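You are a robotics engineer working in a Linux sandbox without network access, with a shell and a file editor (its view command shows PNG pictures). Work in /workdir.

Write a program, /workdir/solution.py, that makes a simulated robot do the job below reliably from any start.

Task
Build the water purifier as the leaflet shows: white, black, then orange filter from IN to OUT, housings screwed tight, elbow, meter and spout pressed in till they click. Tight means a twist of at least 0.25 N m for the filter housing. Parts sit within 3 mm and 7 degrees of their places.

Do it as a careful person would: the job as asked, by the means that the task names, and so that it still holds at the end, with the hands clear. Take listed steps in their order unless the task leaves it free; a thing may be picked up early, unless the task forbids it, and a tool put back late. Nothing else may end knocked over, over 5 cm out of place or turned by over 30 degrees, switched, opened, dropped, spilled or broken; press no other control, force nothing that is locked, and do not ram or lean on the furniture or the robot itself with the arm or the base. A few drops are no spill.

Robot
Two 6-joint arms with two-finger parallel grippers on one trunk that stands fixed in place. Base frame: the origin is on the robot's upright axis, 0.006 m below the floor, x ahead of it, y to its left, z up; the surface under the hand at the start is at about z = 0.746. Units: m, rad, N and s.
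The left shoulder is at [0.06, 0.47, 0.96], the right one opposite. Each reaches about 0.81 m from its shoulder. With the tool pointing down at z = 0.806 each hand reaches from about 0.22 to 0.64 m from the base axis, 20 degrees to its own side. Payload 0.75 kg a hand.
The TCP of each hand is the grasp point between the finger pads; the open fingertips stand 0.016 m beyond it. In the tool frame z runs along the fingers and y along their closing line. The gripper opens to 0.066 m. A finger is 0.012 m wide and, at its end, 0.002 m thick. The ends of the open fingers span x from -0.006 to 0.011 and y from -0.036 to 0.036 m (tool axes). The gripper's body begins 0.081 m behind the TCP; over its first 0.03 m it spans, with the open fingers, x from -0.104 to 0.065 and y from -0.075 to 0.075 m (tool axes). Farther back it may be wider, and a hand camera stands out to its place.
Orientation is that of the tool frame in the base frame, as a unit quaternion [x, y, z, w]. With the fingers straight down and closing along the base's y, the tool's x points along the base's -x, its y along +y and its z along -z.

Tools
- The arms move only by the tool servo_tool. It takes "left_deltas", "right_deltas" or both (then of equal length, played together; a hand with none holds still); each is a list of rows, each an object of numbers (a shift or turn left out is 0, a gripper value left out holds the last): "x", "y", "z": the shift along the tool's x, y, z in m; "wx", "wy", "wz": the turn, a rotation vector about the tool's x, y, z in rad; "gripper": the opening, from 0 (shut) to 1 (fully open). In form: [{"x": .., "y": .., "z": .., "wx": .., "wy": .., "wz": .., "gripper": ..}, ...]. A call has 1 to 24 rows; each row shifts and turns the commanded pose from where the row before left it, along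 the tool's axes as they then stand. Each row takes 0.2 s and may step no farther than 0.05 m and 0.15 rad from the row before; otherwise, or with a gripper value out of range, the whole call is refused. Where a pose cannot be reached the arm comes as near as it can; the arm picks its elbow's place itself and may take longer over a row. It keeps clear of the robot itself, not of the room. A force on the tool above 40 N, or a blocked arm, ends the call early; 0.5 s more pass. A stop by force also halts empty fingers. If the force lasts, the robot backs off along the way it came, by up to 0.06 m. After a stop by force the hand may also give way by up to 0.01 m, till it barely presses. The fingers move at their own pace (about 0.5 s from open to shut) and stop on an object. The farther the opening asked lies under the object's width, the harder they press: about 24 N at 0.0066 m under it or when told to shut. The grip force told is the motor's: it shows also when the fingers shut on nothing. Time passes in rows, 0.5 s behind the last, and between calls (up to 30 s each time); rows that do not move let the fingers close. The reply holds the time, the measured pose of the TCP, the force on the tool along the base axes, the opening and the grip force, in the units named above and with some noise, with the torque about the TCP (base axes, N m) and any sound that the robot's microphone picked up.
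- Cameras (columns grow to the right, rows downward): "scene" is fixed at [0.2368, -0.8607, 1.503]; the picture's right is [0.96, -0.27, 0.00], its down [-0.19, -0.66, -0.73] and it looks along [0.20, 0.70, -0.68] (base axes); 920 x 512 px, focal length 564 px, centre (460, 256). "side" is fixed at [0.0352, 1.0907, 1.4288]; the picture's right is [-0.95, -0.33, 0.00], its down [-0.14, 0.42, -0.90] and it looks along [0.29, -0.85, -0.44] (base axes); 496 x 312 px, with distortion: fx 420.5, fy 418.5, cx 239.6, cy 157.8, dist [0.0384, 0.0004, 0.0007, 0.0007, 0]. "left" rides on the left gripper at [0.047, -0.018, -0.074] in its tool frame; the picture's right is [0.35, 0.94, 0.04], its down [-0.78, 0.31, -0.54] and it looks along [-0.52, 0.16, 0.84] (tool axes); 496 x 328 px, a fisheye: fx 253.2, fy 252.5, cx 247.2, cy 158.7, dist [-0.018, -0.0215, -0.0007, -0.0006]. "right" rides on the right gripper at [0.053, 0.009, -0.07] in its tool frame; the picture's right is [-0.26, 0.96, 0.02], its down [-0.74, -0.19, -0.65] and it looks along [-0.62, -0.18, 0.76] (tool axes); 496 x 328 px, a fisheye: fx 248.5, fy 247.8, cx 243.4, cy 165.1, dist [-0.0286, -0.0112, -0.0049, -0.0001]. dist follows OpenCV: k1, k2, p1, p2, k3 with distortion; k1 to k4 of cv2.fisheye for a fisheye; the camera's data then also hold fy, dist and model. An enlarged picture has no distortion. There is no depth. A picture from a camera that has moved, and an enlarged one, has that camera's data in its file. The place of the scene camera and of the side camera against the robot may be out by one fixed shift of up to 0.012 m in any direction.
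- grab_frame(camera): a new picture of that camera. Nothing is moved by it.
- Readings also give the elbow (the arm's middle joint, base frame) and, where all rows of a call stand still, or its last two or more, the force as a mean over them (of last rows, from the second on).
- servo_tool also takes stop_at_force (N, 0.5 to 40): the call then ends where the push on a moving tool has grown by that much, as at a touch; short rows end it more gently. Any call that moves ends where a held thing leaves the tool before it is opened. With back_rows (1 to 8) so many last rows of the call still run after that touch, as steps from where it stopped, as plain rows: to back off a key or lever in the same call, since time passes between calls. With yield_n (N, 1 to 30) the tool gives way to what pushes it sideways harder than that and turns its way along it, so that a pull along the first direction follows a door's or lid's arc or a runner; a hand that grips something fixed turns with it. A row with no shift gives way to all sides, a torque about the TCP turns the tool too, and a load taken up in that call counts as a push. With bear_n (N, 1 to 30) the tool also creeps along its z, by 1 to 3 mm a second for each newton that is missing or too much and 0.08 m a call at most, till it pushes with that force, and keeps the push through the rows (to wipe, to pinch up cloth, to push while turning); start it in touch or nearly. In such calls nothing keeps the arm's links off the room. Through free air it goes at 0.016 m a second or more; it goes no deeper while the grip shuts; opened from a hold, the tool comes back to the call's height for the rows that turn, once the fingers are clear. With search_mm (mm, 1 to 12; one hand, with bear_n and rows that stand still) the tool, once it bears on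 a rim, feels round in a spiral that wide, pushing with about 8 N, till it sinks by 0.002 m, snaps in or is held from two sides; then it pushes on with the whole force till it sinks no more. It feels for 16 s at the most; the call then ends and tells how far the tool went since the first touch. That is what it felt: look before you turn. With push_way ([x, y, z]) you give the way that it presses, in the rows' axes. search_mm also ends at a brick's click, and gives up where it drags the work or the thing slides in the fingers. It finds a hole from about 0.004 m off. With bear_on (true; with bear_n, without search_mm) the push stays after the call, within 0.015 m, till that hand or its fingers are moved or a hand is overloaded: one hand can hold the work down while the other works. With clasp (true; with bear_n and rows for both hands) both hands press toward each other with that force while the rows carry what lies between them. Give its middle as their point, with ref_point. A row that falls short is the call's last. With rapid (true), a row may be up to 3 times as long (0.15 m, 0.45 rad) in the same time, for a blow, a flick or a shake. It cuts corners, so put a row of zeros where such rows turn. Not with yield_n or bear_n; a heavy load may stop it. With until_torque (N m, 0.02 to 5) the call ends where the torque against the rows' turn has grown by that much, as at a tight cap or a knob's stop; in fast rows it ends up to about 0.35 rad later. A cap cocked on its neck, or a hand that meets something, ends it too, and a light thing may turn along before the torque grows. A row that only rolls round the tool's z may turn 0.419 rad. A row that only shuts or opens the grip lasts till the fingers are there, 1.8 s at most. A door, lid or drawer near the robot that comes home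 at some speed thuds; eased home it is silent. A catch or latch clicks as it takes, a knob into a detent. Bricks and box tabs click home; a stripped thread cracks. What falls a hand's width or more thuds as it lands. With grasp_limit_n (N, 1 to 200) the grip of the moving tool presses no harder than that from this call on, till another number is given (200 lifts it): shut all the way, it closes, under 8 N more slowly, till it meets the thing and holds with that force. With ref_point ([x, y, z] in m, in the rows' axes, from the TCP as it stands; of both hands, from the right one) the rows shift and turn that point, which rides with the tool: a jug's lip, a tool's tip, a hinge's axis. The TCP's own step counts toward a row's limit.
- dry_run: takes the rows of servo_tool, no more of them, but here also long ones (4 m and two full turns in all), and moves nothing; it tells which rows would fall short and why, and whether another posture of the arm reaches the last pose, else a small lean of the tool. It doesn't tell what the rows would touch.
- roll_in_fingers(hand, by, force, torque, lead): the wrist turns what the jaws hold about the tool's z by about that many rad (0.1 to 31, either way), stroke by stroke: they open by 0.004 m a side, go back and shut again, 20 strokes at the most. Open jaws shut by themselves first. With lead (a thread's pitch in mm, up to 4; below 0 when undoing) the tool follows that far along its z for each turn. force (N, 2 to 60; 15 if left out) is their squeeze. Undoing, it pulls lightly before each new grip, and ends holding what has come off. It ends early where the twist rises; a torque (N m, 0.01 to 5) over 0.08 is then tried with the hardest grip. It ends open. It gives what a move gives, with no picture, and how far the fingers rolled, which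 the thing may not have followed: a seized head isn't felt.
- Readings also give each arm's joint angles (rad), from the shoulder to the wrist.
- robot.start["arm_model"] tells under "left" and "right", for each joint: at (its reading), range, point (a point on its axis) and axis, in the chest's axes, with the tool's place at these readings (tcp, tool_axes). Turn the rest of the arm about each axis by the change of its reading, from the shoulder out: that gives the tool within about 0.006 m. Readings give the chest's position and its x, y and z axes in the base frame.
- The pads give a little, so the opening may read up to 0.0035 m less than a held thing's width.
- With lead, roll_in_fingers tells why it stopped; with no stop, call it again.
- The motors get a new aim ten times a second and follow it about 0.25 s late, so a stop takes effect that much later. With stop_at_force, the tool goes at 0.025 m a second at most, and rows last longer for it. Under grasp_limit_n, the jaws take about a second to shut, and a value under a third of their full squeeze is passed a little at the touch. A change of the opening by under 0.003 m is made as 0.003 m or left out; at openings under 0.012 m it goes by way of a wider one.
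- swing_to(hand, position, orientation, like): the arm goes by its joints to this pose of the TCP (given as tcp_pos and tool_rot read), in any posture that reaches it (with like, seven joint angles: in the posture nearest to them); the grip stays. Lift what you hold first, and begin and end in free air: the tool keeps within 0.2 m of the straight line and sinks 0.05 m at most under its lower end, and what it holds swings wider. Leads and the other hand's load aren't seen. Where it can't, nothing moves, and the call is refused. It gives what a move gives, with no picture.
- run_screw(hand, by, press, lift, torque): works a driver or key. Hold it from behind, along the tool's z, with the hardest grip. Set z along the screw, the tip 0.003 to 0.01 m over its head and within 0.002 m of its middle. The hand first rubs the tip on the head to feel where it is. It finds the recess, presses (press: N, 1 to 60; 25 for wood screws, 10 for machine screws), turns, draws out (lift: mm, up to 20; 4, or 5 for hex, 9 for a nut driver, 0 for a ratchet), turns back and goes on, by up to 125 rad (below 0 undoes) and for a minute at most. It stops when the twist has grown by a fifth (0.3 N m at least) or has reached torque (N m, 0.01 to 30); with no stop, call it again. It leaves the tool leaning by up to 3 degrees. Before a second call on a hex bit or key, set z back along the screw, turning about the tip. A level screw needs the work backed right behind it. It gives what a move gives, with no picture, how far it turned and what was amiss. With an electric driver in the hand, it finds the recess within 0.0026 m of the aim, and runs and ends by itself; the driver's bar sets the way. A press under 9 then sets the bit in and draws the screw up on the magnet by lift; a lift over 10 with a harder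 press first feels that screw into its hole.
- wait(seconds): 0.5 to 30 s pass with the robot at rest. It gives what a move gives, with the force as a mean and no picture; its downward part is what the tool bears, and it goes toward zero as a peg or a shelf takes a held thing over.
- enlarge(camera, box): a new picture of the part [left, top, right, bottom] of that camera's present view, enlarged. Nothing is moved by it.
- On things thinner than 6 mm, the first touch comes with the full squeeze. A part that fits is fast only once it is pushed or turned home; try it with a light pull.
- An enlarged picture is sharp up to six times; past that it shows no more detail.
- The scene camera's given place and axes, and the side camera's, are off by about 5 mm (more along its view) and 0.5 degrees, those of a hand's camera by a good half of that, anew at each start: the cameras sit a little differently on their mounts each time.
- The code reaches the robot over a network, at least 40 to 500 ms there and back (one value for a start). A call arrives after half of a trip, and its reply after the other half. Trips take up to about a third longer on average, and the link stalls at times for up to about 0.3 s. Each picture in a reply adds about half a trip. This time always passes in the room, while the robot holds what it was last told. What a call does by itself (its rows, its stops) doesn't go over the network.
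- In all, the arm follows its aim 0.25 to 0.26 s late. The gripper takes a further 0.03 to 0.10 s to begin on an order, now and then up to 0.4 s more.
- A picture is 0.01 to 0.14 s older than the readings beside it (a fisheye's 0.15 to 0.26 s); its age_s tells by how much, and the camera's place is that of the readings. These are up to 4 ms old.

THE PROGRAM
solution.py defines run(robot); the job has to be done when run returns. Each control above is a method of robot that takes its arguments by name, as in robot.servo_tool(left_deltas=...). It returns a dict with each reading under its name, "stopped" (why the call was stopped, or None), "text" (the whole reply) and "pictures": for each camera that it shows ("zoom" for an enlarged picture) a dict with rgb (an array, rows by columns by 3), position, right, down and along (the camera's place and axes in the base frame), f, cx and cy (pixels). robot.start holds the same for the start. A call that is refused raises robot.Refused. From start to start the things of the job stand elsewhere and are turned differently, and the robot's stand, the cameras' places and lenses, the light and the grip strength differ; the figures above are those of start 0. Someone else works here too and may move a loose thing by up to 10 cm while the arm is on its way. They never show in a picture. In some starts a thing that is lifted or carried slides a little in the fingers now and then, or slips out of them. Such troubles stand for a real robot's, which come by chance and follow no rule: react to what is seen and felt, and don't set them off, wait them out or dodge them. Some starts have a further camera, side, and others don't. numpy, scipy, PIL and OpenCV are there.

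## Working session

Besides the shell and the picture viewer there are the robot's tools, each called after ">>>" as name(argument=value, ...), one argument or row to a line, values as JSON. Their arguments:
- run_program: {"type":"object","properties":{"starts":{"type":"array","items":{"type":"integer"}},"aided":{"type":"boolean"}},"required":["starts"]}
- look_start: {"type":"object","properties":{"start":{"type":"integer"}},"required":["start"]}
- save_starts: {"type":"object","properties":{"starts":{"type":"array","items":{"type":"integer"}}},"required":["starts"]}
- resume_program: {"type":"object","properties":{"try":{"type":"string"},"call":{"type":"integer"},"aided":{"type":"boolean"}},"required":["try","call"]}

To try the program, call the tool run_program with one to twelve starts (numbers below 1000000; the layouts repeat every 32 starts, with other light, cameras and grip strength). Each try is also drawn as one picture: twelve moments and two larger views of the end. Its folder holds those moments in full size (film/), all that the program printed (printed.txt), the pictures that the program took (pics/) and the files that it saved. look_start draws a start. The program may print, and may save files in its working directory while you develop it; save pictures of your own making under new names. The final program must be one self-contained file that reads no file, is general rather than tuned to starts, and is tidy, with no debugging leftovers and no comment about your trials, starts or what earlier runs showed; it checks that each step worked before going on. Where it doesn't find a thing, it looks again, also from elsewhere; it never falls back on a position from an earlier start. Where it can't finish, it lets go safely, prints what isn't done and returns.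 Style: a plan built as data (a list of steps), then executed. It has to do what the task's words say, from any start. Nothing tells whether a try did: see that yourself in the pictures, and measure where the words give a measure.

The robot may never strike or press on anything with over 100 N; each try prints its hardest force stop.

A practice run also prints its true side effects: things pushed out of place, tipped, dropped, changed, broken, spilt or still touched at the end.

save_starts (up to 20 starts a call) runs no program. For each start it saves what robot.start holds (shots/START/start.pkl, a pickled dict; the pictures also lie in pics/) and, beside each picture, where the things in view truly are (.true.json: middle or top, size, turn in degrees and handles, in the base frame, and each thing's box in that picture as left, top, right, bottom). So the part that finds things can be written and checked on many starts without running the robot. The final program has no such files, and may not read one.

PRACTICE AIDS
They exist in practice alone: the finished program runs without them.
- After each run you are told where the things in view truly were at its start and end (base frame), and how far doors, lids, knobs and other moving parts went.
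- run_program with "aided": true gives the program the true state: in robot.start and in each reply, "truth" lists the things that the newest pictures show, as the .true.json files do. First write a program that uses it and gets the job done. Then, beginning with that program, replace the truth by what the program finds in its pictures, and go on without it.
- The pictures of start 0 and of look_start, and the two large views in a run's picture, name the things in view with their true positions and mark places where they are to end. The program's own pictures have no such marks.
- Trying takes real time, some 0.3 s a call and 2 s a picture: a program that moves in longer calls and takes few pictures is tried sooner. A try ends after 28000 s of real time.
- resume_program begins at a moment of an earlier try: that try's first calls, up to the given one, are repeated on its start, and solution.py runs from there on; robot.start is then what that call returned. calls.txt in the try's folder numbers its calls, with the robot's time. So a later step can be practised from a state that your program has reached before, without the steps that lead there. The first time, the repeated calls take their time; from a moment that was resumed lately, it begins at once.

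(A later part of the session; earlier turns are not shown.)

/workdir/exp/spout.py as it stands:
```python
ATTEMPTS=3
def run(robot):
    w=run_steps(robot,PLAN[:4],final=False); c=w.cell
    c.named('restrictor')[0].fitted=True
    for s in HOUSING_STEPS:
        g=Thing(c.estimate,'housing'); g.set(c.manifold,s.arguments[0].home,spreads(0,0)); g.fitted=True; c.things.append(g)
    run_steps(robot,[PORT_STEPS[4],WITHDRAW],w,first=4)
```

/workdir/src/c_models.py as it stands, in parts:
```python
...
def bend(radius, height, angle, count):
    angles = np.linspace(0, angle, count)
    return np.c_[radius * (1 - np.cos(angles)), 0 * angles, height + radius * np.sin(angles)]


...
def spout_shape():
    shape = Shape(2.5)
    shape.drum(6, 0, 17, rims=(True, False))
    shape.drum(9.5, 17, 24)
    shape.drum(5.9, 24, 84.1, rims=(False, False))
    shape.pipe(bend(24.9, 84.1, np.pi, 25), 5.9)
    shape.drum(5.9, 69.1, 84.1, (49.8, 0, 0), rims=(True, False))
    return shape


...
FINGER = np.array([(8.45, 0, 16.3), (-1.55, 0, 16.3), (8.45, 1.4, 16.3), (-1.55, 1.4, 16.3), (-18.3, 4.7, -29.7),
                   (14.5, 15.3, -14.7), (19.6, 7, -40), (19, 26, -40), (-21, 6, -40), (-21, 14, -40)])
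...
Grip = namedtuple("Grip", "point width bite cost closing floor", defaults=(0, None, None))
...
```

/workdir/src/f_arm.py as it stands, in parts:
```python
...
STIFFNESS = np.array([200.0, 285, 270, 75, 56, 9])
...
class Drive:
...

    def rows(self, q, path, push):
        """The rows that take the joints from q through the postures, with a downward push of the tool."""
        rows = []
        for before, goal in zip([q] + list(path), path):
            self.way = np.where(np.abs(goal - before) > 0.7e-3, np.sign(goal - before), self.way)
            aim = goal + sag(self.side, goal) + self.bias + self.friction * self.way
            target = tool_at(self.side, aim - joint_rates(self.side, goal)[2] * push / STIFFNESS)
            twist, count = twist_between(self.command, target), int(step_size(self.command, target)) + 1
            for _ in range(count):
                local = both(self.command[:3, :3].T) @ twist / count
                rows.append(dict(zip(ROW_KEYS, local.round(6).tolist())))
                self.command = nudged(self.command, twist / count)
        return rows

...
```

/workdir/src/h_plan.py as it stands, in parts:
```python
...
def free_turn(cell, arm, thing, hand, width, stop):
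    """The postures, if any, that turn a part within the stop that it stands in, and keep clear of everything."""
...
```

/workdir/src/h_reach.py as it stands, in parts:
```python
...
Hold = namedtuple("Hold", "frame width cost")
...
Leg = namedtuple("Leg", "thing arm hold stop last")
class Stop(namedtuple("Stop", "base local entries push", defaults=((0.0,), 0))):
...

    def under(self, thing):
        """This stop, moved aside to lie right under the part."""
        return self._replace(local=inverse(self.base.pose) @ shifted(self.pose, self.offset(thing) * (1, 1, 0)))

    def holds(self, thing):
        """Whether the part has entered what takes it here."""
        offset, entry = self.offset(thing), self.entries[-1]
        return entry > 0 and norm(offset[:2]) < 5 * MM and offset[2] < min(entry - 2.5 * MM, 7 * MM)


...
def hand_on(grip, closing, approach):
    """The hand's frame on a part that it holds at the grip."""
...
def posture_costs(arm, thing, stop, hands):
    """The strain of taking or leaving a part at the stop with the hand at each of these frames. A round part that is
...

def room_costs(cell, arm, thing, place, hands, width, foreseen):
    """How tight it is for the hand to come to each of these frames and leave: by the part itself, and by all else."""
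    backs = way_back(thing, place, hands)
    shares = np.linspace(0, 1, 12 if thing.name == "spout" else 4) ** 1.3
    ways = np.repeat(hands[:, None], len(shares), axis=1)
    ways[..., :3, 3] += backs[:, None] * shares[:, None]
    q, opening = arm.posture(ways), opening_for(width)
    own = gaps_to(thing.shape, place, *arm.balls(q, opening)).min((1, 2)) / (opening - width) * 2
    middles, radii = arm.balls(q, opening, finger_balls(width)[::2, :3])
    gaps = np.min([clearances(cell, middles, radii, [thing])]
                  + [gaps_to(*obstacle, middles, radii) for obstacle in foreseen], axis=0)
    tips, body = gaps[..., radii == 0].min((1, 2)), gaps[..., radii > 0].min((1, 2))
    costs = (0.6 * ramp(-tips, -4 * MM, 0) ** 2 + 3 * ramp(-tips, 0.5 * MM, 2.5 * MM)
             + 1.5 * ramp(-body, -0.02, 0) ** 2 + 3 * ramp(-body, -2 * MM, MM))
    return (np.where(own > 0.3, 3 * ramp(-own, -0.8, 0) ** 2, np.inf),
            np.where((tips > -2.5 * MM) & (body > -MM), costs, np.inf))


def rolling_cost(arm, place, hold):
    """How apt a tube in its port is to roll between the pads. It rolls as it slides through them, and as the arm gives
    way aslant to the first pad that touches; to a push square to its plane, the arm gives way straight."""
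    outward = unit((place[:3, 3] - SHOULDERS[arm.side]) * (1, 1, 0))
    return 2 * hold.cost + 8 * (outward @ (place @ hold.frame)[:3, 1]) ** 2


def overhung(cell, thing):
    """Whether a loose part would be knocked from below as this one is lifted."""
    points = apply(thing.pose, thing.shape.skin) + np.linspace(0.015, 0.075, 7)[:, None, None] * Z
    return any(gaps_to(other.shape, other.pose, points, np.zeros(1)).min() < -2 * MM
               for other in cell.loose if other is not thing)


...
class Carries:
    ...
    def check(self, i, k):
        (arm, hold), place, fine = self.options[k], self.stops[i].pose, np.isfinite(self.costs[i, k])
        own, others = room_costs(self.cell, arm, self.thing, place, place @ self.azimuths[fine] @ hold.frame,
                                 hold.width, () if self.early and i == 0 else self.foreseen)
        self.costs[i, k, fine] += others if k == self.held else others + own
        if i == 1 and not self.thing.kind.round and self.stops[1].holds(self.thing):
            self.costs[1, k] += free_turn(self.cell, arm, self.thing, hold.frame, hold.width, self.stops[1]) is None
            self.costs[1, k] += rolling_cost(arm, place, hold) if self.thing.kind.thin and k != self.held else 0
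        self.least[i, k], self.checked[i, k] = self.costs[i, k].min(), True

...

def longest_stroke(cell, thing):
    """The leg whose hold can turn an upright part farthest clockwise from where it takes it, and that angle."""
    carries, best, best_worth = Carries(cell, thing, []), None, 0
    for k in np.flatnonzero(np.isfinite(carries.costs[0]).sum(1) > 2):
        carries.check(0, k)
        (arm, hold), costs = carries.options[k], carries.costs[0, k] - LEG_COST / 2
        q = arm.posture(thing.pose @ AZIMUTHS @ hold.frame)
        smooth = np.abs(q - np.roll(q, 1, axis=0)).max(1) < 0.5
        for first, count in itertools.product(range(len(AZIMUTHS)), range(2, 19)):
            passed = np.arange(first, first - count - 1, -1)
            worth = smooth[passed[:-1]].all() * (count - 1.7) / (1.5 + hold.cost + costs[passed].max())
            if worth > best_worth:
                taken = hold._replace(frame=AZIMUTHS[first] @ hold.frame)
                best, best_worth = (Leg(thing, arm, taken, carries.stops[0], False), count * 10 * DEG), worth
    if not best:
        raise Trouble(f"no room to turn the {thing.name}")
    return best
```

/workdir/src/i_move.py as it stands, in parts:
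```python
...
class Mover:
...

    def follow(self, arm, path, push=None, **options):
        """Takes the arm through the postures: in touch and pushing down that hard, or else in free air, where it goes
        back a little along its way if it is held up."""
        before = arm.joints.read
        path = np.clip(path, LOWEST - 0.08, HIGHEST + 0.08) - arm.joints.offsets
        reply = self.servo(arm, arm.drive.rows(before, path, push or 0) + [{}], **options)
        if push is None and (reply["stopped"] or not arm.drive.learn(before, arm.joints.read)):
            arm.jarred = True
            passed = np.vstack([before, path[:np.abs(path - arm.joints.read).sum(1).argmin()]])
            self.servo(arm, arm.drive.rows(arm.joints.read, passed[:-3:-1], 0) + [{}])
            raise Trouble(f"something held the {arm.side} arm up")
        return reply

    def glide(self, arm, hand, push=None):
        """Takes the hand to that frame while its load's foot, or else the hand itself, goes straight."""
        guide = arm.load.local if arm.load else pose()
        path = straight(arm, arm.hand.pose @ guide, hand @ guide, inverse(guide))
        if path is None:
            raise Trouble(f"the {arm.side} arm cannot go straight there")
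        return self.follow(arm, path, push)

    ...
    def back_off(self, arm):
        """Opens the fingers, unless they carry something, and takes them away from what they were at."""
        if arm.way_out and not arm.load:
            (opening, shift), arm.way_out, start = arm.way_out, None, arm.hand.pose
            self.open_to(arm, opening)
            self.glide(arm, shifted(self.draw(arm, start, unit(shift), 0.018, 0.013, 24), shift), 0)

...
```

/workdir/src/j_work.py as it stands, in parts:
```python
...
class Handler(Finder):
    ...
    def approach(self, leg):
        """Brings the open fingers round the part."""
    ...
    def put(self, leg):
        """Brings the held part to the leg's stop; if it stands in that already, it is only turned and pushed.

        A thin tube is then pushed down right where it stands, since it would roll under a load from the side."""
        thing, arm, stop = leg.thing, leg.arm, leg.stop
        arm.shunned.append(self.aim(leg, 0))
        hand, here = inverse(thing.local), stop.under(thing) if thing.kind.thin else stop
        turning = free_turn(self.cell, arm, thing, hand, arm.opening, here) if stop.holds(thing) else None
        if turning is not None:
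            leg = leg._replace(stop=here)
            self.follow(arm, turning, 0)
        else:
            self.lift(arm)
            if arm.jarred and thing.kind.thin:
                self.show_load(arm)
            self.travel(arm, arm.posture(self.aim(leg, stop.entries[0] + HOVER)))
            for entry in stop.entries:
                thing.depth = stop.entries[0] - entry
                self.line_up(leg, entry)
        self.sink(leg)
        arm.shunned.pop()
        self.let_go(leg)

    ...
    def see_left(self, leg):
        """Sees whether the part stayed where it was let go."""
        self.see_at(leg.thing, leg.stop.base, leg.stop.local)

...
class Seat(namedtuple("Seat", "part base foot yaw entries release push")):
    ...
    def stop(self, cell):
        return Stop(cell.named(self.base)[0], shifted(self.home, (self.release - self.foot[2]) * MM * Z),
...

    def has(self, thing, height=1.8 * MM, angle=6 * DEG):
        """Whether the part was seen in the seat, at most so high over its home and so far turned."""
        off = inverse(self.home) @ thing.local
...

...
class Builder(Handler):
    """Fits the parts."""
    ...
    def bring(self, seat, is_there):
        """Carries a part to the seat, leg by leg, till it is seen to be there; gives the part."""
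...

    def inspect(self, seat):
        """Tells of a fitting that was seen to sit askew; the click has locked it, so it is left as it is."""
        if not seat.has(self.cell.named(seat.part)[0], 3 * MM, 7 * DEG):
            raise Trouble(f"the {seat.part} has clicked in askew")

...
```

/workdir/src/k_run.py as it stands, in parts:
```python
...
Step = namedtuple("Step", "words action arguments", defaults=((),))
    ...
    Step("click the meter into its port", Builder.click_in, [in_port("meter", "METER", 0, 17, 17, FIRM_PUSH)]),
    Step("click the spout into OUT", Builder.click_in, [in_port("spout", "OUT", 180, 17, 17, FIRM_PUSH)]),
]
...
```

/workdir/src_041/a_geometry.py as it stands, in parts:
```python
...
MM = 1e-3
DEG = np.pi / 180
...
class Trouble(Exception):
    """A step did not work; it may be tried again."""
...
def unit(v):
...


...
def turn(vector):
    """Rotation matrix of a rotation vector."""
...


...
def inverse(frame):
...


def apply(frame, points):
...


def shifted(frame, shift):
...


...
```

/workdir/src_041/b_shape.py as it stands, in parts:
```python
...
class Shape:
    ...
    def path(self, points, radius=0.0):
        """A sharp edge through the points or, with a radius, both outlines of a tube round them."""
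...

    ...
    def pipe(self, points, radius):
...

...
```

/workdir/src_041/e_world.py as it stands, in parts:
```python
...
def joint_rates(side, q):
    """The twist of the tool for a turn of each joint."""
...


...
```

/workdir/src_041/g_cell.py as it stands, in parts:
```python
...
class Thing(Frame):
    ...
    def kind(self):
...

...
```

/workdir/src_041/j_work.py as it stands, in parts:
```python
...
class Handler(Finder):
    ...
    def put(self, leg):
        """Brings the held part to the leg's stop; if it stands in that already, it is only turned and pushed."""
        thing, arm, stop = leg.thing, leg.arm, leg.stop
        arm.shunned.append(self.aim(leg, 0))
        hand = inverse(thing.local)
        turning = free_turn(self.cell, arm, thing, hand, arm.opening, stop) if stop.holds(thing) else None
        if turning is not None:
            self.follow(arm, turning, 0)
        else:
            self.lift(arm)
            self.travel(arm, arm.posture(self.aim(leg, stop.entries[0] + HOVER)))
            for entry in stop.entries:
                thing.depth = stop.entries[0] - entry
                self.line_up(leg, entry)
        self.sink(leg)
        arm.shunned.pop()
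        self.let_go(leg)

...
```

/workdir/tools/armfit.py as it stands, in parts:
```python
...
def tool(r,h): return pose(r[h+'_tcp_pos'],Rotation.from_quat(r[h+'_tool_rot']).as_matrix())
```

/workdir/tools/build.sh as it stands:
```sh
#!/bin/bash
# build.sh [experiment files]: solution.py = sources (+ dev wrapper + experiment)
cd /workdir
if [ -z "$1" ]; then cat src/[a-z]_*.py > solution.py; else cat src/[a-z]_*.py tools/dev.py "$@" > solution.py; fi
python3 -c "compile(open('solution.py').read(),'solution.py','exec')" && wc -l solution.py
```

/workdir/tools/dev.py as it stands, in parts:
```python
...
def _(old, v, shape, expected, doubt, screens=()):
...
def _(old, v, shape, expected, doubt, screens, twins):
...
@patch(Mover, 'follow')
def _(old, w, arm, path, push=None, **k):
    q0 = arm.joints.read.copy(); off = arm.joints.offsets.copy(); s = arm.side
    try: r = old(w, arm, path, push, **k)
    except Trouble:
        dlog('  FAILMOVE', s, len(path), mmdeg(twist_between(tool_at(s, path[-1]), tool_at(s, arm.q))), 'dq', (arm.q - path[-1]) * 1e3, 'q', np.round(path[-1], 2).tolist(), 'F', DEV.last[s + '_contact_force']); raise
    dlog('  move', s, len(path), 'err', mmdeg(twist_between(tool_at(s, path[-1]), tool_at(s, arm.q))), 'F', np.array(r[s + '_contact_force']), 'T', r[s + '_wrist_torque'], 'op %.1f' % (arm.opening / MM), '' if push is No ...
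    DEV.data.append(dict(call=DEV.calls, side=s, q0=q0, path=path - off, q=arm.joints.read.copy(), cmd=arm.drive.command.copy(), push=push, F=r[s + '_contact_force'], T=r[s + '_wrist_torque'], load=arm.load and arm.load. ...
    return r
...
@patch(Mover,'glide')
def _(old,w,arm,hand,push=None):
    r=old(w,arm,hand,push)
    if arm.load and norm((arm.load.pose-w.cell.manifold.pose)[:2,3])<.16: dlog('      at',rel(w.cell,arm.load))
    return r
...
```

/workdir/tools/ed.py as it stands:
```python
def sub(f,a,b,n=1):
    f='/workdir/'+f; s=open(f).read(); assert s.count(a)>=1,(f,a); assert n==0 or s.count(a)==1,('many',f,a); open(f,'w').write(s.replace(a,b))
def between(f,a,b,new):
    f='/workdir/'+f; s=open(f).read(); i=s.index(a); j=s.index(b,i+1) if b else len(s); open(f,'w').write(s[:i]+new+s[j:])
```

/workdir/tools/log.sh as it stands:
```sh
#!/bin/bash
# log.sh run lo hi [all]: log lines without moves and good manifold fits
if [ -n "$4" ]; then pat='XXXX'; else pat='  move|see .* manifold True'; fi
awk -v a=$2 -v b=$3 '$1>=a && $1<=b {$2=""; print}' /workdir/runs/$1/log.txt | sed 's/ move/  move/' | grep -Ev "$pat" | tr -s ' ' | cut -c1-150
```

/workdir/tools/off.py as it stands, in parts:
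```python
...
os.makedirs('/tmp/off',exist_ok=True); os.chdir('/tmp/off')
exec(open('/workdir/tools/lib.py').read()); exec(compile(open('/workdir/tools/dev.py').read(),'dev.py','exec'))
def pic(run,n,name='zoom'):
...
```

>>> run_program(
  starts=[114,135,132,111,118,128,101,112],
  aided=true,
)

```text
start 114: the program ran to its end; ended at 389 s after 221 calls; force stops 0; side effects: none; picture: runs/044_start114/film.png
truly, at the start (base frame, m): sealing ring middle [0.362, -0.056, 0.758], turned 81.0 degrees; white filter middle [0.499, -0.304, 0.789], turned 64.0 degrees; filter plug middle [0.607, -0.15, 0.75], turned 36.0 degrees; sealing ring middle [0.344, -0.148, 0.758], turned 78.0 degrees; black filter middle [0.339, -0.426, 0.789], turned -169.0 degrees; filter plug middle [0.5, -0.477, 0.75], turned -167.0 degrees; sealing ring middle [0.323, -0.232, 0.758], turned 77.0 degrees; orange filter middle [0.601, -0.495, 0.789], turned -92.0 degrees; filter plug middle [0.612, -0.3, 0.75], turned 155.0 degrees; inlet strainer middle [0.333, 0.37, 0.751], turned 91.0 degrees; flow restrictor middle [0.443, -0.29, 0.751], turned 139.0 degrees; filter housing middle [0.642, 0.121, 0.771], turned 32.0 degrees; filter housing middle [0.711, 0.368, 0.771], turned 38.0 degrees; filter housing middle [0.525, 0.157, 0.771], turned -121.0 degrees; inlet elbow middle [0.375, 0.143, 0.751], turned 134.0 degrees; pressure meter middle [0.605, 0.315, 0.763], turned -7.0 degrees
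truly, at the end (base frame, m): sealing ring middle [0.362, -0.056, 0.758], turned 81.0 degrees; white filter middle [0.499, -0.304, 0.789], turned 64.0 degrees; filter plug middle [0.607, -0.15, 0.75], turned 36.0 degrees; sealing ring middle [0.344, -0.148, 0.758], turned 78.0 degrees; black filter middle [0.339, -0.426, 0.789], turned -169.0 degrees; filter plug middle [0.5, -0.477, 0.75], turned -167.0 degrees; sealing ring middle [0.323, -0.232, 0.758], turned 77.0 degrees; orange filter middle [0.601, -0.495, 0.789], turned -92.0 degrees; filter plug middle [0.612, -0.3, 0.75], turned 155.0 degrees; inlet strainer middle [0.333, 0.37, 0.751], turned 91.0 degrees; flow restrictor middle [0.443, -0.29, 0.751], turned 139.0 degrees; filter housing middle [0.642, 0.121, 0.771], turned 32.0 degrees; filter housing middle [0.711, 0.368, 0.771], turned 38.0 degrees; filter housing middle [0.525, 0.157, 0.771], turned -121.0 degrees; inlet elbow middle [0.375, 0.143, 0.751], turned 134.0 degrees; pressure meter middle [0.605, 0.315, 0.763], turned -7.0 degrees
DONE 
calls 82 pics 46 sim 126s cpu 12s mem 280MB
DONE 
calls 221 pics 78 sim 389s cpu 37s mem 280MB

start 135: the program ran to its end; ended at 289 s after 172 calls; force stops 0; side effects: none; picture: runs/044_start135/film.png
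truly, at the start (base frame, m): sealing ring middle [0.329, -0.007, 0.76], turned -72.0 degrees; white filter middle [0.516, -0.571, 0.791], turned 61.0 degrees; filter plug middle [0.536, -0.264, 0.752], turned -168.0 degrees; sealing ring middle [0.327, -0.096, 0.76], turned -92.0 degrees; black filter middle [0.44, -0.246, 0.791], turned -58.0 degrees; filter plug middle [0.313, -0.328, 0.752], turned 52.0 degrees; sealing ring middle [0.326, -0.187, 0.76], turned 89.0 degrees; orange filter middle [0.601, -0.117, 0.791], turned -127.0 degrees; filter plug middle [0.462, -0.321, 0.752], turned -112.0 degrees; inlet strainer middle [0.287, -0.266, 0.752], turned 10.0 degrees; flow restrictor middle [0.372, 0.429, 0.752], turned 30.0 degrees; filter housing middle [0.534, 0.157, 0.773], turned -5.0 degrees; filter housing middle [0.553, 0.25, 0.773], turned -20.0 degrees; filter housing middle [0.438, 0.32, 0.773], turned 59.0 degrees; inlet elbow middle [0.351, 0.109, 0.753], turned -3.0 degrees; pressure meter middle [0.304, 0.371, 0.764], turned 23.0 degrees
truly, at the end (base frame, m): sealing ring middle [0.329, -0.007, 0.76], turned -72.0 degrees; white filter middle [0.516, -0.571, 0.791], turned 61.0 degrees; filter plug middle [0.536, -0.264, 0.752], turned -168.0 degrees; sealing ring middle [0.327, -0.096, 0.76], turned -92.0 degrees; black filter middle [0.44, -0.246, 0.791], turned -58.0 degrees; filter plug middle [0.313, -0.328, 0.752], turned 52.0 degrees; sealing ring middle [0.326, -0.187, 0.76], turned 89.0 degrees; orange filter middle [0.601, -0.117, 0.791], turned -127.0 degrees; filter plug middle [0.462, -0.321, 0.752], turned -112.0 degrees; inlet strainer middle [0.287, -0.266, 0.752], turned 10.0 degrees; flow restrictor middle [0.372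, 0.429, 0.752], turned 30.0 degrees; filter housing middle [0.534, 0.157, 0.773], turned -5.0 degrees; filter housing middle [0.553, 0.25, 0.773], turned -20.0 degrees; filter housing middle [0.438, 0.32, 0.773], turned 59.0 degrees; inlet elbow middle [0.351, 0.109, 0.753], turned -3.0 degrees; pressure meter middle [0.304, 0.371, 0.764], turned 23.0 degrees
DONE 
calls 85 pics 49 sim 138s cpu 13s mem 275MB
DONE 
calls 172 pics 70 sim 287s cpu 22s mem 275MB

start 132: the program ran to its end; ended at 245 s after 178 calls; force stops 0; side effects: none; picture: runs/044_start132/film.png
truly, at the start (base frame, m): sealing ring middle [0.3, -0.055, 0.753], turned 102.0 degrees; white filter middle [0.503, -0.623, 0.784], turned -110.0 degrees; filter plug middle [0.498, -0.489, 0.745], turned 161.0 degrees; sealing ring middle [0.314, -0.149, 0.753], turned -103.0 degrees; black filter middle [0.42, -0.418, 0.784], turned -172.0 degrees; filter plug middle [0.245, -0.23, 0.745], turned 74.0 degrees; sealing ring middle [0.329, -0.234, 0.753], turned 95.0 degrees; orange filter middle [0.537, -0.334, 0.784], turned -136.0 degrees; filter plug middle [0.347, -0.323, 0.745], turned -168.0 degrees; inlet strainer middle [0.249, 0.06, 0.746], turned -166.0 degrees; flow restrictor middle [0.324, -0.511, 0.746], turned 4.0 degrees; filter housing middle [0.568, 0.115, 0.766], turned 127.0 degrees; filter housing middle [0.363, 0.386, 0.766], turned -84.0 degrees; filter housing middle [0.43, 0.106, 0.766], turned 130.0 degrees; inlet elbow middle [0.322, 0.251, 0.747], turned 156.0 degrees; pressure meter middle [0.258, 0.293, 0.758], turned 50.0 degrees
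truly, at the end (base frame, m): sealing ring middle [0.3, -0.055, 0.753], turned 102.0 degrees; white filter middle [0.503, -0.623, 0.784], turned -110.0 degrees; filter plug middle [0.498, -0.489, 0.745], turned 161.0 degrees; sealing ring middle [0.314, -0.149, 0.753], turned -103.0 degrees; black filter middle [0.42, -0.418, 0.784], turned -172.0 degrees; filter plug middle [0.245, -0.23, 0.745], turned 74.0 degrees; sealing ring middle [0.329, -0.234, 0.753], turned 95.0 degrees; orange filter middle [0.537, -0.334, 0.784], turned -136.0 degrees; filter plug middle [0.347, -0.323, 0.745], turned -168.0 degrees; inlet strainer middle [0.249, 0.06, 0.746], turned -166.0 degrees; flow restrictor middle [0.324, -0.511, 0.746], turned 4.0 degrees; filter housing middle [0.568, 0.115, 0.766], turned 127.0 degrees; filter housing middle [0.363, 0.386, 0.766], turned -84.0 degrees; filter housing middle [0.43, 0.106, 0.766], turned 130.0 degrees; inlet elbow middle [0.322, 0.251, 0.747], turned 156.0 degrees; pressure meter middle [0.258, 0.293, 0.758], turned 50.0 degrees
DONE 
calls 95 pics 58 sim 115s cpu 13s mem 283MB
DONE 
calls 178 pics 78 sim 244s cpu 23s mem 283MB

start 111: the program ran to its end; ended at 294 s after 164 calls; force stops 0; side effects: none; picture: runs/044_start111/film.png
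truly, at the start (base frame, m): sealing ring middle [0.299, 0.082, 0.751], turned -100.0 degrees; white filter middle [0.614, -0.364, 0.782], turned 16.0 degrees; filter plug middle [0.562, -0.014, 0.743], turned 115.0 degrees; sealing ring middle [0.282, -0.002, 0.751], turned -106.0 degrees; black filter middle [0.411, -0.436, 0.782], turned 148.0 degrees; filter plug middle [0.294, -0.178, 0.743], turned -138.0 degrees; sealing ring middle [0.264, -0.095, 0.751], turned 77.0 degrees; orange filter middle [0.409, -0.208, 0.782], turned 20.0 degrees; filter plug middle [0.264, -0.249, 0.743], turned -16.0 degrees; inlet strainer middle [0.307, -0.287, 0.743], turned 21.0 degrees; flow restrictor middle [0.595, 0.371, 0.743], turned 38.0 degrees; filter housing middle [0.498, 0.245, 0.764], turned -74.0 degrees; filter housing middle [0.431, 0.496, 0.764], turned -166.0 degrees; filter housing middle [0.704, 0.432, 0.764], turned 5.0 degrees; inlet elbow middle [0.347, 0.374, 0.744], turned -161.0 degrees; pressure meter middle [0.693, 0.282, 0.755], turned -85.0 degrees
truly, at the end (base frame, m): sealing ring middle [0.299, 0.082, 0.751], turned -100.0 degrees; white filter middle [0.614, -0.364, 0.782], turned 16.0 degrees; filter plug middle [0.562, -0.014, 0.743], turned 115.0 degrees; sealing ring middle [0.282, -0.002, 0.751], turned -106.0 degrees; black filter middle [0.411, -0.436, 0.782], turned 148.0 degrees; filter plug middle [0.294, -0.178, 0.743], turned -138.0 degrees; sealing ring middle [0.264, -0.095, 0.751], turned 77.0 degrees; orange filter middle [0.409, -0.208, 0.782], turned 20.0 degrees; filter plug middle [0.264, -0.249, 0.743], turned -16.0 degrees; inlet strainer middle [0.307, -0.287, 0.743], turned 21.0 degrees; flow restrictor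 middle [0.595, 0.371, 0.743], turned 38.0 degrees; filter housing middle [0.498, 0.245, 0.764], turned -74.0 degrees; filter housing middle [0.431, 0.496, 0.764], turned -166.0 degrees; filter housing middle [0.704, 0.432, 0.764], turned 5.0 degrees; inlet elbow middle [0.347, 0.374, 0.744], turned -161.0 degrees; pressure meter middle [0.693, 0.282, 0.755], turned -85.0 degrees
DONE 
calls 78 pics 45 sim 128s cpu 12s mem 285MB
DONE 
calls 164 pics 66 sim 294s cpu 35s mem 285MB

start 118: the program ran to its end; ended at 346 s after 310 calls; force stops 0; side effects: none; picture: runs/044_start118/film.png
truly, at the start (base frame, m): sealing ring middle [0.326, -0.133, 0.758], turned -69.0 degrees; white filter middle [0.634, -0.369, 0.789], turned -86.0 degrees; filter plug middle [0.349, -0.558, 0.75], turned -87.0 degrees; sealing ring middle [0.329, -0.223, 0.758], turned 92.0 degrees; black filter middle [0.347, -0.463, 0.789], turned -43.0 degrees; filter plug middle [0.592, -0.31, 0.75], turned -17.0 degrees; sealing ring middle [0.332, -0.312, 0.758], turned 92.0 degrees; orange filter middle [0.552, -0.741, 0.789], turned 59.0 degrees; filter plug middle [0.516, -0.444, 0.75], turned -120.0 degrees; inlet strainer middle [0.524, 0.165, 0.751], turned -147.0 degrees; flow restrictor middle [0.304, -0.55, 0.751], turned 96.0 degrees; filter housing middle [0.618, 0.036, 0.771], turned -109.0 degrees; filter housing middle [0.609, 0.219, 0.771], turned -160.0 degrees; filter housing middle [0.447, 0.074, 0.771], turned 92.0 degrees; inlet elbow middle [0.505, 0.024, 0.751], turned 18.0 degrees; pressure meter middle [0.59, -0.181, 0.763], turned 133.0 degrees
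truly, at the end (base frame, m): sealing ring middle [0.326, -0.133, 0.758], turned -69.0 degrees; white filter middle [0.634, -0.369, 0.789], turned -86.0 degrees; filter plug middle [0.349, -0.558, 0.75], turned -87.0 degrees; sealing ring middle [0.329, -0.223, 0.758], turned 92.0 degrees; black filter middle [0.347, -0.463, 0.789], turned -43.0 degrees; filter plug middle [0.592, -0.31, 0.75], turned -17.0 degrees; sealing ring middle [0.332, -0.312, 0.758], turned 92.0 degrees; orange filter middle [0.552, -0.741, 0.789], turned 59.0 degrees; filter plug middle [0.516, -0.444, 0.75], turned -120.0 degrees; inlet strainer middle [0.524, 0.165, 0.751], turned -147.0 degrees; flow restrictor middle [0.304, -0.55, 0.751], turned 96.0 degrees; filter housing middle [0.618, 0.036, 0.771], turned -109.0 degrees; filter housing middle [0.609, 0.219, 0.771], turned -160.0 degrees; filter housing middle [0.447, 0.074, 0.771], turned 92.0 degrees; inlet elbow middle [0.505, 0.024, 0.751], turned 18.0 degrees; pressure meter middle [0.59, -0.181, 0.763], turned 133.0 degrees
DONE 
calls 95 pics 60 sim 128s cpu 15s mem 274MB
FAILED 4 click the spout into OUT 109:spout slipped out of fingers|175:spout is not where it was|307:spout was not found
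calls 310 pics 227 sim 345s cpu 81s mem 274MB

start 128: the program ran to its end; ended at 248 s after 172 calls; force stops 0; side effects: none; picture: runs/044_start128/film.png
truly, at the start (base frame, m): sealing ring middle [0.335, -0.027, 0.763], turned 99.0 degrees; white filter middle [0.454, -0.326, 0.794], turned 52.0 degrees; filter plug middle [0.516, -0.413, 0.755], turned -53.0 degrees; sealing ring middle [0.346, -0.117, 0.763], turned 97.0 degrees; black filter middle [0.593, -0.472, 0.794], turned -7.0 degrees; filter plug middle [0.675, 0.083, 0.755], turned 20.0 degrees; sealing ring middle [0.356, -0.206, 0.763], turned -64.0 degrees; orange filter middle [0.416, -0.414, 0.794], turned 152.0 degrees; filter plug middle [0.47, -0.499, 0.755], turned 16.0 degrees; inlet strainer middle [0.565, -0.561, 0.755], turned -157.0 degrees; flow restrictor middle [0.316, -0.321, 0.755], turned 160.0 degrees; filter housing middle [0.669, 0.235, 0.776], turned 96.0 degrees; filter housing middle [0.4, 0.363, 0.776], turned -162.0 degrees; filter housing middle [0.514, 0.181, 0.776], turned -75.0 degrees; inlet elbow middle [0.361, 0.259, 0.755], turned 60.0 degrees; pressure meter middle [0.583, 0.075, 0.767], turned -111.0 degrees
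truly, at the end (base frame, m): sealing ring middle [0.335, -0.027, 0.763], turned 99.0 degrees; white filter middle [0.454, -0.326, 0.794], turned 52.0 degrees; filter plug middle [0.516, -0.413, 0.755], turned -53.0 degrees; sealing ring middle [0.346, -0.117, 0.763], turned 97.0 degrees; black filter middle [0.593, -0.472, 0.794], turned -7.0 degrees; filter plug middle [0.675, 0.083, 0.755], turned 20.0 degrees; sealing ring middle [0.356, -0.206, 0.763], turned -64.0 degrees; orange filter middle [0.416, -0.414, 0.794], turned 152.0 degrees; filter plug middle [0.47, -0.499, 0.755], turned 16.0 degrees; inlet strainer middle [0.565, -0.561, 0.755], turned -157.0 degrees; flow restrictor middle [0.316, -0.321, 0.755], turned 160.0 degrees; filter housing middle [0.669, 0.235, 0.776], turned 96.0 degrees; filter housing middle [0.4, 0.363, 0.776], turned -162.0 degrees; filter housing middle [0.514, 0.181, 0.776], turned -75.0 degrees; inlet elbow middle [0.36, 0.26, 0.756], turned 59.0 degrees; pressure meter middle [0.583, 0.075, 0.767], turned -111.0 degrees
DONE 
calls 87 pics 53 sim 119s cpu 12s mem 293MB
DONE 
calls 172 pics 73 sim 248s cpu 19s mem 293MB

start 101: the program ran to its end; ended at 245 s after 170 calls; force stops 0; side effects: none; picture: runs/044_start101/film.png
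truly, at the start (base frame, m): sealing ring middle [0.288, 0.019, 0.76], turned -77.0 degrees; white filter middle [0.36, -0.308, 0.791], turned -105.0 degrees; filter plug middle [0.59, -0.312, 0.752], turned 13.0 degrees; sealing ring middle [0.31, -0.068, 0.76], turned -79.0 degrees; black filter middle [0.327, -0.412, 0.791], turned -60.0 degrees; filter plug middle [0.617, -0.452, 0.752], turned -28.0 degrees; sealing ring middle [0.332, -0.155, 0.76], turned 104.0 degrees; orange filter middle [0.509, -0.328, 0.791], turned -87.0 degrees; filter plug middle [0.612, -0.104, 0.752], turned -151.0 degrees; inlet strainer middle [0.597, -0.173, 0.753], turned -79.0 degrees; flow restrictor middle [0.527, 0.133, 0.753], turned 151.0 degrees; filter housing middle [0.595, 0.045, 0.773], turned -57.0 degrees; filter housing middle [0.404, 0.373, 0.773], turned 14.0 degrees; filter housing middle [0.711, 0.251, 0.773], turned -70.0 degrees; inlet elbow middle [0.329, 0.101, 0.753], turned -76.0 degrees; pressure meter middle [0.542, 0.215, 0.765], turned -55.0 degrees
truly, at the end (base frame, m): sealing ring middle [0.288, 0.019, 0.76], turned -77.0 degrees; white filter middle [0.36, -0.308, 0.791], turned -105.0 degrees; filter plug middle [0.59, -0.312, 0.752], turned 13.0 degrees; sealing ring middle [0.31, -0.068, 0.76], turned -79.0 degrees; black filter middle [0.327, -0.412, 0.791], turned -60.0 degrees; filter plug middle [0.617, -0.452, 0.752], turned -28.0 degrees; sealing ring middle [0.332, -0.155, 0.76], turned 104.0 degrees; orange filter middle [0.509, -0.328, 0.791], turned -87.0 degrees; filter plug middle [0.612, -0.104, 0.752], turned -151.0 degrees; inlet strainer middle [0.597, -0.173, 0.753], turned -79.0 degrees; flow restrictor middle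 [0.527, 0.133, 0.753], turned 151.0 degrees; filter housing middle [0.595, 0.045, 0.773], turned -57.0 degrees; filter housing middle [0.404, 0.373, 0.773], turned 14.0 degrees; filter housing middle [0.711, 0.251, 0.773], turned -70.0 degrees; inlet elbow middle [0.329, 0.101, 0.753], turned -76.0 degrees; pressure meter middle [0.542, 0.215, 0.765], turned -55.0 degrees
DONE 
calls 83 pics 47 sim 113s cpu 14s mem 299MB
DONE 
calls 170 pics 67 sim 245s cpu 24s mem 299MB

start 112: the program ran to its end; ended at 353 s after 194 calls; force stops 0; side effects: none; picture: runs/044_start112/film.png
truly, at the start (base frame, m): sealing ring middle [0.354, 0.048, 0.761], turned 97.0 degrees; white filter middle [0.345, -0.247, 0.792], turned 2.0 degrees; filter plug middle [0.556, -0.216, 0.753], turned -106.0 degrees; sealing ring middle [0.365, -0.041, 0.761], turned -61.0 degrees; black filter middle [0.6, -0.115, 0.792], turned -17.0 degrees; filter plug middle [0.625, -0.362, 0.753], turned -139.0 degrees; sealing ring middle [0.373, -0.131, 0.761], turned 93.0 degrees; orange filter middle [0.378, -0.466, 0.792], turned -57.0 degrees; filter plug middle [0.605, -0.039, 0.753], turned -19.0 degrees; inlet strainer middle [0.487, -0.379, 0.753], turned 117.0 degrees; flow restrictor middle [0.519, -0.332, 0.753], turned 114.0 degrees; filter housing middle [0.478, 0.19, 0.774], turned 22.0 degrees; filter housing middle [0.629, 0.353, 0.774], turned -32.0 degrees; filter housing middle [0.467, 0.455, 0.774], turned 6.0 degrees; inlet elbow middle [0.465, 0.344, 0.754], turned 20.0 degrees; pressure meter middle [0.274, 0.366, 0.765], turned -126.0 degrees
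truly, at the end (base frame, m): sealing ring middle [0.354, 0.048, 0.761], turned 97.0 degrees; white filter middle [0.345, -0.247, 0.792], turned 2.0 degrees; filter plug middle [0.556, -0.216, 0.753], turned -106.0 degrees; sealing ring middle [0.365, -0.041, 0.761], turned -61.0 degrees; black filter middle [0.6, -0.115, 0.792], turned -17.0 degrees; filter plug middle [0.625, -0.362, 0.753], turned -139.0 degrees; sealing ring middle [0.373, -0.131, 0.761], turned 93.0 degrees; orange filter middle [0.378, -0.466, 0.792], turned -57.0 degrees; filter plug middle [0.605, -0.039, 0.753], turned -19.0 degrees; inlet strainer middle [0.487, -0.379, 0.753], turned 117.0 degrees; flow restrictor middle [0.519, -0.332, 0.753], turned 114.0 degrees; filter housing middle [0.478, 0.19, 0.774], turned 22.0 degrees; filter housing middle [0.629, 0.353, 0.774], turned -32.0 degrees; filter housing middle [0.467, 0.455, 0.774], turned 6.0 degrees; inlet elbow middle [0.465, 0.344, 0.754], turned 20.0 degrees; pressure meter middle [0.274, 0.366, 0.765], turned -126.0 degrees
DONE 
calls 107 pics 71 sim 175s cpu 18s mem 291MB
DONE 
calls 194 pics 92 sim 352s cpu 25s mem 291MB
```

```bash
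cd /workdir && python tools/snaps.py spout 044
```

```text
044 101  148 z20.9 p18 y -1.1>-1.5 3.8 right 3>0 w12
044 111  143 z20.8 p18 y  5.0>-0.7 4.8 right 7>10 w12
044 112  171 z17.5 p18 y  1.6>-2.3 3.0 right 3>0 w12
044 114  199 z18.2 p18 y  0.9>-5.5 4.4 right 6>10 w12
044 128  151 z19.3 p18 y  3.0> 6.9 2.7 right 3>0 w12
044 132  155 z19.3 p6 y -0.9>-2.6 3.9 right 7>10 w12
044 135  151 z 6.8 p18 y  0.0> 1.9 4.1 right 7>10 w12
```

```bash
cd /workdir && cat > /tmp/cyc.py <<'E'
import glob,numpy as np
num=lambda l,k=1:np.array(l.split('[')[k].split(']')[0].replace(',',' ').split(),float)
w=lambda y:(y+180)%360-180
A=[]
for f in sorted(glob.glob('runs/043_*/log.txt')):
    seen=None;E=[]
    for l in open(f):
        if ' LEG spout' in l and 'held' in l: tgt=float(l.split()[-2])
        if 'CLOSED' in l: c=num(l)
        if 'SEEN spout True' in l:
            y=num(l)[5]
            if seen is not None and abs(w(tgt-seen))<10: E.append(w(y-tgt)); A.append((w(y-tgt),*c[:2]))
            seen=y
    if E: print(f[14:17],len(E),'mean %.1f sd %.1f'%(np.mean(E),np.std(E)),np.round(E[:14]).astype(int))
A=np.array(A); print(A.std(0),np.corrcoef(A.T)[0].round(2))
E
python /tmp/cyc.py; for r in "128 143 153" "114 190 201"; do set -- $r; tools/log.sh 044_start$1 $2 $3 all | cut -c1-140; done
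```

```text
100 2 mean -0.2 sd 1.6 [-2  1]
101 16 mean 2.9 sd 3.7 [ 0  6  7 13  2 -3  0  3 -1  0  2  4  5  2]
111 25 mean 6.4 sd 3.9 [ 2 10  4  4  4  8  4  4  2  8  3 10 15  2]
112 25 mean 1.4 sd 1.6 [ 1  1  2  2  2  0  1  4  1  1 -4  3  1  1]
114 4 mean 31.8 sd 58.2 [  1 132  -8   1]
118 18 mean 0.2 sd 2.0 [-1  2  1 -2  2  2  2 -4 -1 -4  2  0  1 -3]
128 33 mean 0.4 sd 2.1 [ 0 -1 -1  1  3  2  1 -3  1  1  0  4  1 -3]
132 22 mean 2.1 sd 2.0 [ 3  4  0  3  1  1 -1 -1  4 -2  2  4  4  4]
135 13 mean 1.1 sd 1.9 [ 3  1  2 -2  1  1  0  1  4  0  3  3 -3]
2/l 11 mean 3.2 sd 1.5 [3 3 6 3 2 5 4 2 4 2 1]
[10.51690165  0.51859509  0.58149576] [ 1.   -0.04 -0.01]
143 move right 2 err [-0.4 -0.5 -0.6 -0.2 0.2 0.2] F [1.6 1.3 3.7] T [-0.19, 0.22, 0.02] op 25.4
144 move right 1 err [-0.2 -0.1 0.7 0.3 0.1 -0.2] F [1.2 2.3 3.2] T [-0.19, 0.19, 0.07] op 25.4
145 move right 1 err [-0.7 -1. -1.1 -0. 0.1 0. ] F [-2.9 -2.9 2.5] T [0.13, -0.11, -0.07] op 25.4
146 CLOSED spout op 10.6 of 11.8 [ 1. -0.7 1. 0. 0.1 -0. ]
146 LEG spout 2.1 0.0s right held tilt 3>0 w12 from [ 441.9 -265. 851.2] to [ -78. -125. 21.] yaw 180 True
147 move right 2 err [-0.3 -0. 0.5 0.1 -0.4 0.2] F [-10.2 -5.5 1.4] T [0.06, -0.28, 0.05] op 10.6 push 0
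148 move right 1 err [-0.1 0.2 3.5 0.1 -0.4 0.1] F [-8.5 -4.8 5.5] T [-0.2, 0.3, 0.06] op 10.6 push 0
148 at [ -79.8 -125.6 21. -0.4 -0.1 -179.9]
149 move right 1 err [ 0.1 0.2 1.9 0.2 -0.3 -0.3] F [-7.9 -4.2 8.7] T [0.16, -0.18, -0.03] op 10.6 push 6
149 at [ -79.7 -125.5 20.9 -0.3 -0.2 179.7]
150 move right 1 err [ 0.3 0.1 1.8 0. -0.1 0.2] F [-8.1 -4.1 15. ] T [0.17, -0.17, -0.05] op 10.6 push 12
150 at [ -79.6 -125.8 20.7 -0.1 -0. -179.8]
151 SOUND snap
151 move right 1 err [-0. -0.4 0.6 0. -0.1 -0. ] F [-0.1 0.7 21.2] T [0.11, -0.06, 0.05] op 10.6 push 18
151 at [ -80. -126.2 19.3 -0.1 -0. 180. ]
152 move right 1 err [-0.1 -0.2 0.2 0. -0.1 -0. ] F [-4.4 -2.8 3.9] T [0.16, -0.2, -0.01] op 10.6 push 0
152 at [ -80.1 -126. 19.5 -0.1 -0. 180. ]
190 move right 2 err [-0.5 0.1 0.5 0.3 -0.3 0.1] F [1.8 0.1 2.7] T [-0.15, 0.29, -0.06] op 25.5
191 move right 1 err [-1.1 -0.6 0.9 -0.1 0.2 0.1] F [0.8 2.1 3.9] T [-0.15, 0.24, 0.0] op 25.5
192 move right 1 err [ 0.1 0.4 -0.2 -0. -0. 0.1] F [1. 1.4 4.4] T [-0.11, 0.25, -0.04] op 25.5
193 CLOSED spout op 10.7 of 11.8 [-0.3 0.3 0.1 0.1 -0. -0.1]
193 LEG spout 2.1 0.0s right held tilt 7>10 w12 from [ 411.5 -162.3 843.6] to [ -78. -125. 21.] yaw 180 True
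194 move right 2 err [-0.8 0.6 -0.3 -0.2 -0.1 0. ] F [-12.6 -9. 0.2] T [0.05, -0.23, 0.01] op 10.7 push 0
195 move right 1 err [-0.4 0.5 3.2 0.1 0. 0.1] F [-5. -2.3 10.7] T [0.05, 0.0, 0.01] op 10.7 push 0
195 at [ -77.2 -124.3 21. 0. -0.1 -179.9]
196 move right 1 err [-0.4 0.5 2. 0.1 0. 0.1] F [ 2.8 3.1 14.3] T [-0.28, 0.44, -0.01] op 10.7 push 6
196 at [ -77.2 -124.3 21. 0. -0.1 -179.9]
197 move right 1 err [-0.7 0.8 1. -0. -0.1 -0.3] F [-4.9 -3.6 17.5] T [0.19, 0.05, -0.06] op 10.7 push 12
197 at [ -77.4 -124.1 20. -0.1 0. 179.7]
198 move right 1 err [-0.9 0.8 1.7 -0.1 -0.2 -0.2] F [-5.6 -3.7 18.1] T [0.14, 0.15, -0.07] op 10.5 push 12
198 at [ -77.6 -124.3 19.7 -0.2 0.1 179.8]
199 SOUND snap
199 move right 1 err [ 0.8 1.8 0.5 -0.1 -0.6 -2.2] F [ 4.7 4.5 21.9] T [-1.29, 0.59, -0.39] op 10.7 push 18
199 at [ -75.7 -122.9 18.2 -0.6 0. 177.8]
200 move right 1 err [ 0.6 1.9 0.1 -0.2 -0.5 -1.9] F [-3.8 -1.5 0.2] T [-0.35, -0.7, -0.27] op 10.7 push 0
200 at [ -75.9 -122.9 18.3 -0.5 0.1 178.1]
```

```bash
cd /workdir && python - <<'E'
import sys; sys.path.insert(0,'tools')
from ed import *
between('src/h_reach.py','def rolling_cost(','def overhung(','')
sub('src/h_reach.py','''            self.costs[1, k] += rolling_cost(arm, place, hold) if self.thing.kind.thin and k != self.held else 0
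''','')
between('src/h_reach.py','    def under(self','    def holds(self','')
sub('src/j_work.py','''it is only turned and pushed.

        A thin tube is then pushed down right where it stands, since it would roll under a load from the side."""''','it is only turned and pushed."""')
sub('src/j_work.py','''        hand, here = inverse(thing.local), stop.under(thing) if thing.kind.thin else stop
        turning = free_turn(self.cell, arm, thing, hand, arm.opening, here) if stop.holds(thing) else None
        if turning is not None:
            leg = leg._replace(stop=here)
''','''        hand = inverse(thing.local)
        turning = free_turn(self.cell, arm, thing, hand, arm.opening, stop) if stop.holds(thing) else None
        if turning is not None:
''')
sub('src/f_arm.py','''    def rows(self, q, path, push):
        """The rows that take the joints from q through the postures, with a downward push of the tool."""''','''    def rows(self, q, path, force):
        """The rows that take the joints from q through the postures, while the tool pushes with that force."""''')
sub('src/f_arm.py','aim - joint_rates(self.side, goal)[2] * push / STIFFNESS','aim + force @ joint_rates(self.side, goal)[:3] / STIFFNESS')
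sub('src/i_move.py','''    def follow(self, arm, path, push=None, **options):
        """Takes the arm through the postures: in touch and pushing down that hard, or else in free air, where it goes
        back a little along its way if it is held up."""''','''    def follow(self, arm, path, push=None, way=-Z, **options):
        """Takes the arm through the postures: in touch and pushing so hard that way, or else in free air, where it
        goes back a little along its path if it is held up."""''')
sub('src/i_move.py','arm.drive.rows(before, path, push or 0)','arm.drive.rows(before, path, (push or 0) * way)')
sub('src/i_move.py','passed[:-3:-1], 0)','passed[:-3:-1], np.zeros(3))')
sub('src/i_move.py','def glide(self, arm, hand, push=None):','def glide(self, arm, hand, push=None, way=-Z):')
sub('src/i_move.py','return self.follow(arm, path, push)','return self.follow(arm, path, push, way)')
sub('tools/dev.py','def _(old, w, arm, path, push=None, **k):','def _(old, w, arm, path, push=None, *a, **k):')
sub('tools/dev.py','try: r = old(w, arm, path, push, **k)','try: r = old(w, arm, path, push, *a, **k)')
sub('tools/dev.py','''def _(old,w,arm,hand,push=None):
    r=old(w,arm,hand,push)''','''def _(old,w,arm,hand,*a):
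    r=old(w,arm,hand,*a)''')
sub('src/h_reach.py','def longest_stroke(','''def pushing_leg(cell, spout, goal):
    """The leg in which nearly shut fingertips straddle the spout's arch, where a push points at its stem."""
    legs = []
    for arm, angle, flip in itertools.product(cell.arms.values(), range(100, 136, 5), (1, -1)):
        grip = Grip(bend(*SPOUT_ARCH, angle * DEG, 2)[1], 2, -5)
        frame = hand_on(grip, flip * Y, turn(angle * DEG * Y) @ X)
        hands, hold = (goal.pose @ frame)[None], Hold(frame, grip.width * MM, abs(angle - 110) / 10)
        costs = posture_costs(arm, spout, goal, hands) + room_costs(cell, arm, spout, goal.pose, hands, hold.width)[1]
        legs.append((costs[0] + hold.cost, Leg(spout, arm, hold, goal, True)))
    cost, leg = min(legs, key=lambda entry: entry[0])
    if np.isinf(cost):
        raise Trouble("no hand can push the spout home")
    return leg


def longest_stroke(''')
sub('src/h_reach.py','def room_costs(cell, arm, thing, place, hands, width, foreseen):','def room_costs(cell, arm, thing, place, hands, width, foreseen=()):')
sub('src/c_models.py','shape.pipe(bend(24.9, 84.1, np.pi, 25), 5.9)','shape.pipe(bend(*SPOUT_ARCH, np.pi, 25), 5.9)')
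sub('src/j_work.py','    def inspect(self','''    def bear_on(self, leg):
        """Sets the fingertips on the loose part, draws it upright by them, and pushes it toward its foot."""
        thing, arm = leg.thing, leg.arm
        self.approach(leg)
        touch, home = thing.pose @ leg.hold.frame, leg.stop.pose @ leg.hold.frame
        way = unit(apply(leg.stop.pose, 0.01 * Z) - apply(home, FINGER[:2].mean(0) * MM))
        for hand, push in [(touch, 3)] * 2 + [(home, push) for push in range(6, leg.stop.push + 1, 4)]:
            depth = (arm.hand.pose - hand)[:3, 3] @ way + MM
            if self.glide(arm, shifted(hand, depth * way), push, way)["stopped"] or thing.clicked or depth > 8 * MM:
                break
        self.back_off(arm)
        self.see_left(leg)

    def push_in(self, seat):
        """Stands the spout loosely in its port till it is seen to point the right way, and pushes it home by its
        arch. Between the pads its round tube would roll, and the click locks its turn."""
        for tries in itertools.count():
            angles = itertools.count(4.5 * DEG, 0.5 * DEG)
            thing = self.bring(seat.loosely, lambda part: seat.has(part, 7 * MM, 4 if part.clicked else next(angles)))
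            thing.fitted = thing.clicked or (tries > 2 and seat.has(thing, 0.5 * MM))
            if thing.fitted:
                return
            if tries > 2:
                raise Trouble("the spout did not click in")
            self.bear_on(pushing_leg(self.cell, thing, seat.stop(self.cell)))

    def inspect(self''')
sub('src/k_run.py','Step("click the spout into OUT", Builder.click_in,','Step("click the spout into OUT", Builder.push_in,')
E
grep -n "^PORTS\|^BOSSES\|^HOLDER" -B1 -A1 src/c_models.py; grep -h "SEEN spout" runs/044_*/log.txt | awk 'NR%2==0' | cut -c14-90 | head -8; grep -vE "  move|   at" runs/044_start118/log.txt | awk '$1>=105 && $1<=178' | grep -v "search.*0/1" | cut -c1-130 | tail -12
```

```text
177-
178:BOSSES = {"white": 90, "black": 0, "orange": -90}
179:PORTS = {"IN": (-78, 125, 38), "METER": (-78, 45, 20), "OUT": (-78, -125, 38)}
180:HOLDER_SOCKETS = (-60, 0, 60)
181-SOCKET_FLOOR = 7
EEN spout True [ -78.1 -125.    20.7    0.6   -0.2  178.5]
EEN spout True [ -78.  -125.    21.2   -0.1    0.2  179.3]
EEN spout True [ -77.9 -124.9   20.9    0.2   -0.3  177.7]
EEN spout True [ -78.4 -124.8   22.1   -3.9   -0.5 -179.1]
EEN spout True [ -79.  -125.1   20.9   -2.6   -0.9 -177. ]
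EEN spout True [ -78.6 -125.    21.6   -3.2    0.1  179.1]
EEN spout True [ -78.  -124.9   22.5   -3.8   -0.3  180. ]
 105  143.3 CLOSED spout op 10.5 of 11.8 [-0.5 -0.5  0.4  0.2  0.1  0.2]
 109  148.7 STOPPED stopped in row 3 (right hand): the held thing left the tool; the commanded pose is now the measured one
 109  148.7 SOUND thud, thud
 109  148.7 TROUBLE the spout slipped out of the fingers
 109  148.7   FAILMOVE right 2 [-0.6 -1.9 -1.9 -0.5  0.2  0.1] dq [-0.7  2.4  2.6  0.   3.9 -3. ] q [1.07, 0.65, 1.4, -0.06, 1.08,
 110  149.8 SOUND thud
 172  186.2   search side spout 1/1 4.1s
 172  186.2 LOCATED spout True [279.8 -34.8 833.1] [418.  424.6 750.6] [ 1.  -0.1  0. ]
 172  186.2 LEG spout 8.9 1.6s left  tilt 31>60 w12 from [418.  424.6 750.6] to [-78.  45.   6.] yaw -150 False
 175  211.6    see left spout False e0.25 c0.70 s0.95 [-30.1  -9.5 -12.6   3.1   8.5  -3.9]
 175  211.6 TROUBLE the spout is not where it was
```

```bash
cd /workdir && python - <<'E'
import sys; sys.path.insert(0,'tools')
from ed import *
sub('src/c_models.py','SOCKET_FLOOR = 7\n','SOCKET_FLOOR = 7\nSPOUT_ARCH = (24.9, 84.1)\n')
E
tools/build.sh exp/spout.py; ls runs/044_start118/film | tail -4; python - <<'E'
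import cv2,glob,numpy as np
f=sorted(glob.glob('/workdir/runs/044_start118/pics/*_zoom.png'))
calls=[l.split() for l in open('/workdir/runs/044_start118/calls.txt')]; k=sum(c[3]=='enlarge' for c in calls[:110])
ims=[cv2.resize(cv2.imread(p),(420,420)) for p in f[k:k+2]]
cv2.imwrite('/workdir/v/a.png',np.hstack(ims)); print(f[k:k+2])
E
```

```text
2971 solution.py
08_208s.png
09_246s.png
10_306s.png
11_346s.png
['/workdir/runs/044_start118/pics/141_zoom.png', '/workdir/runs/044_start118/pics/142_zoom.png']
```

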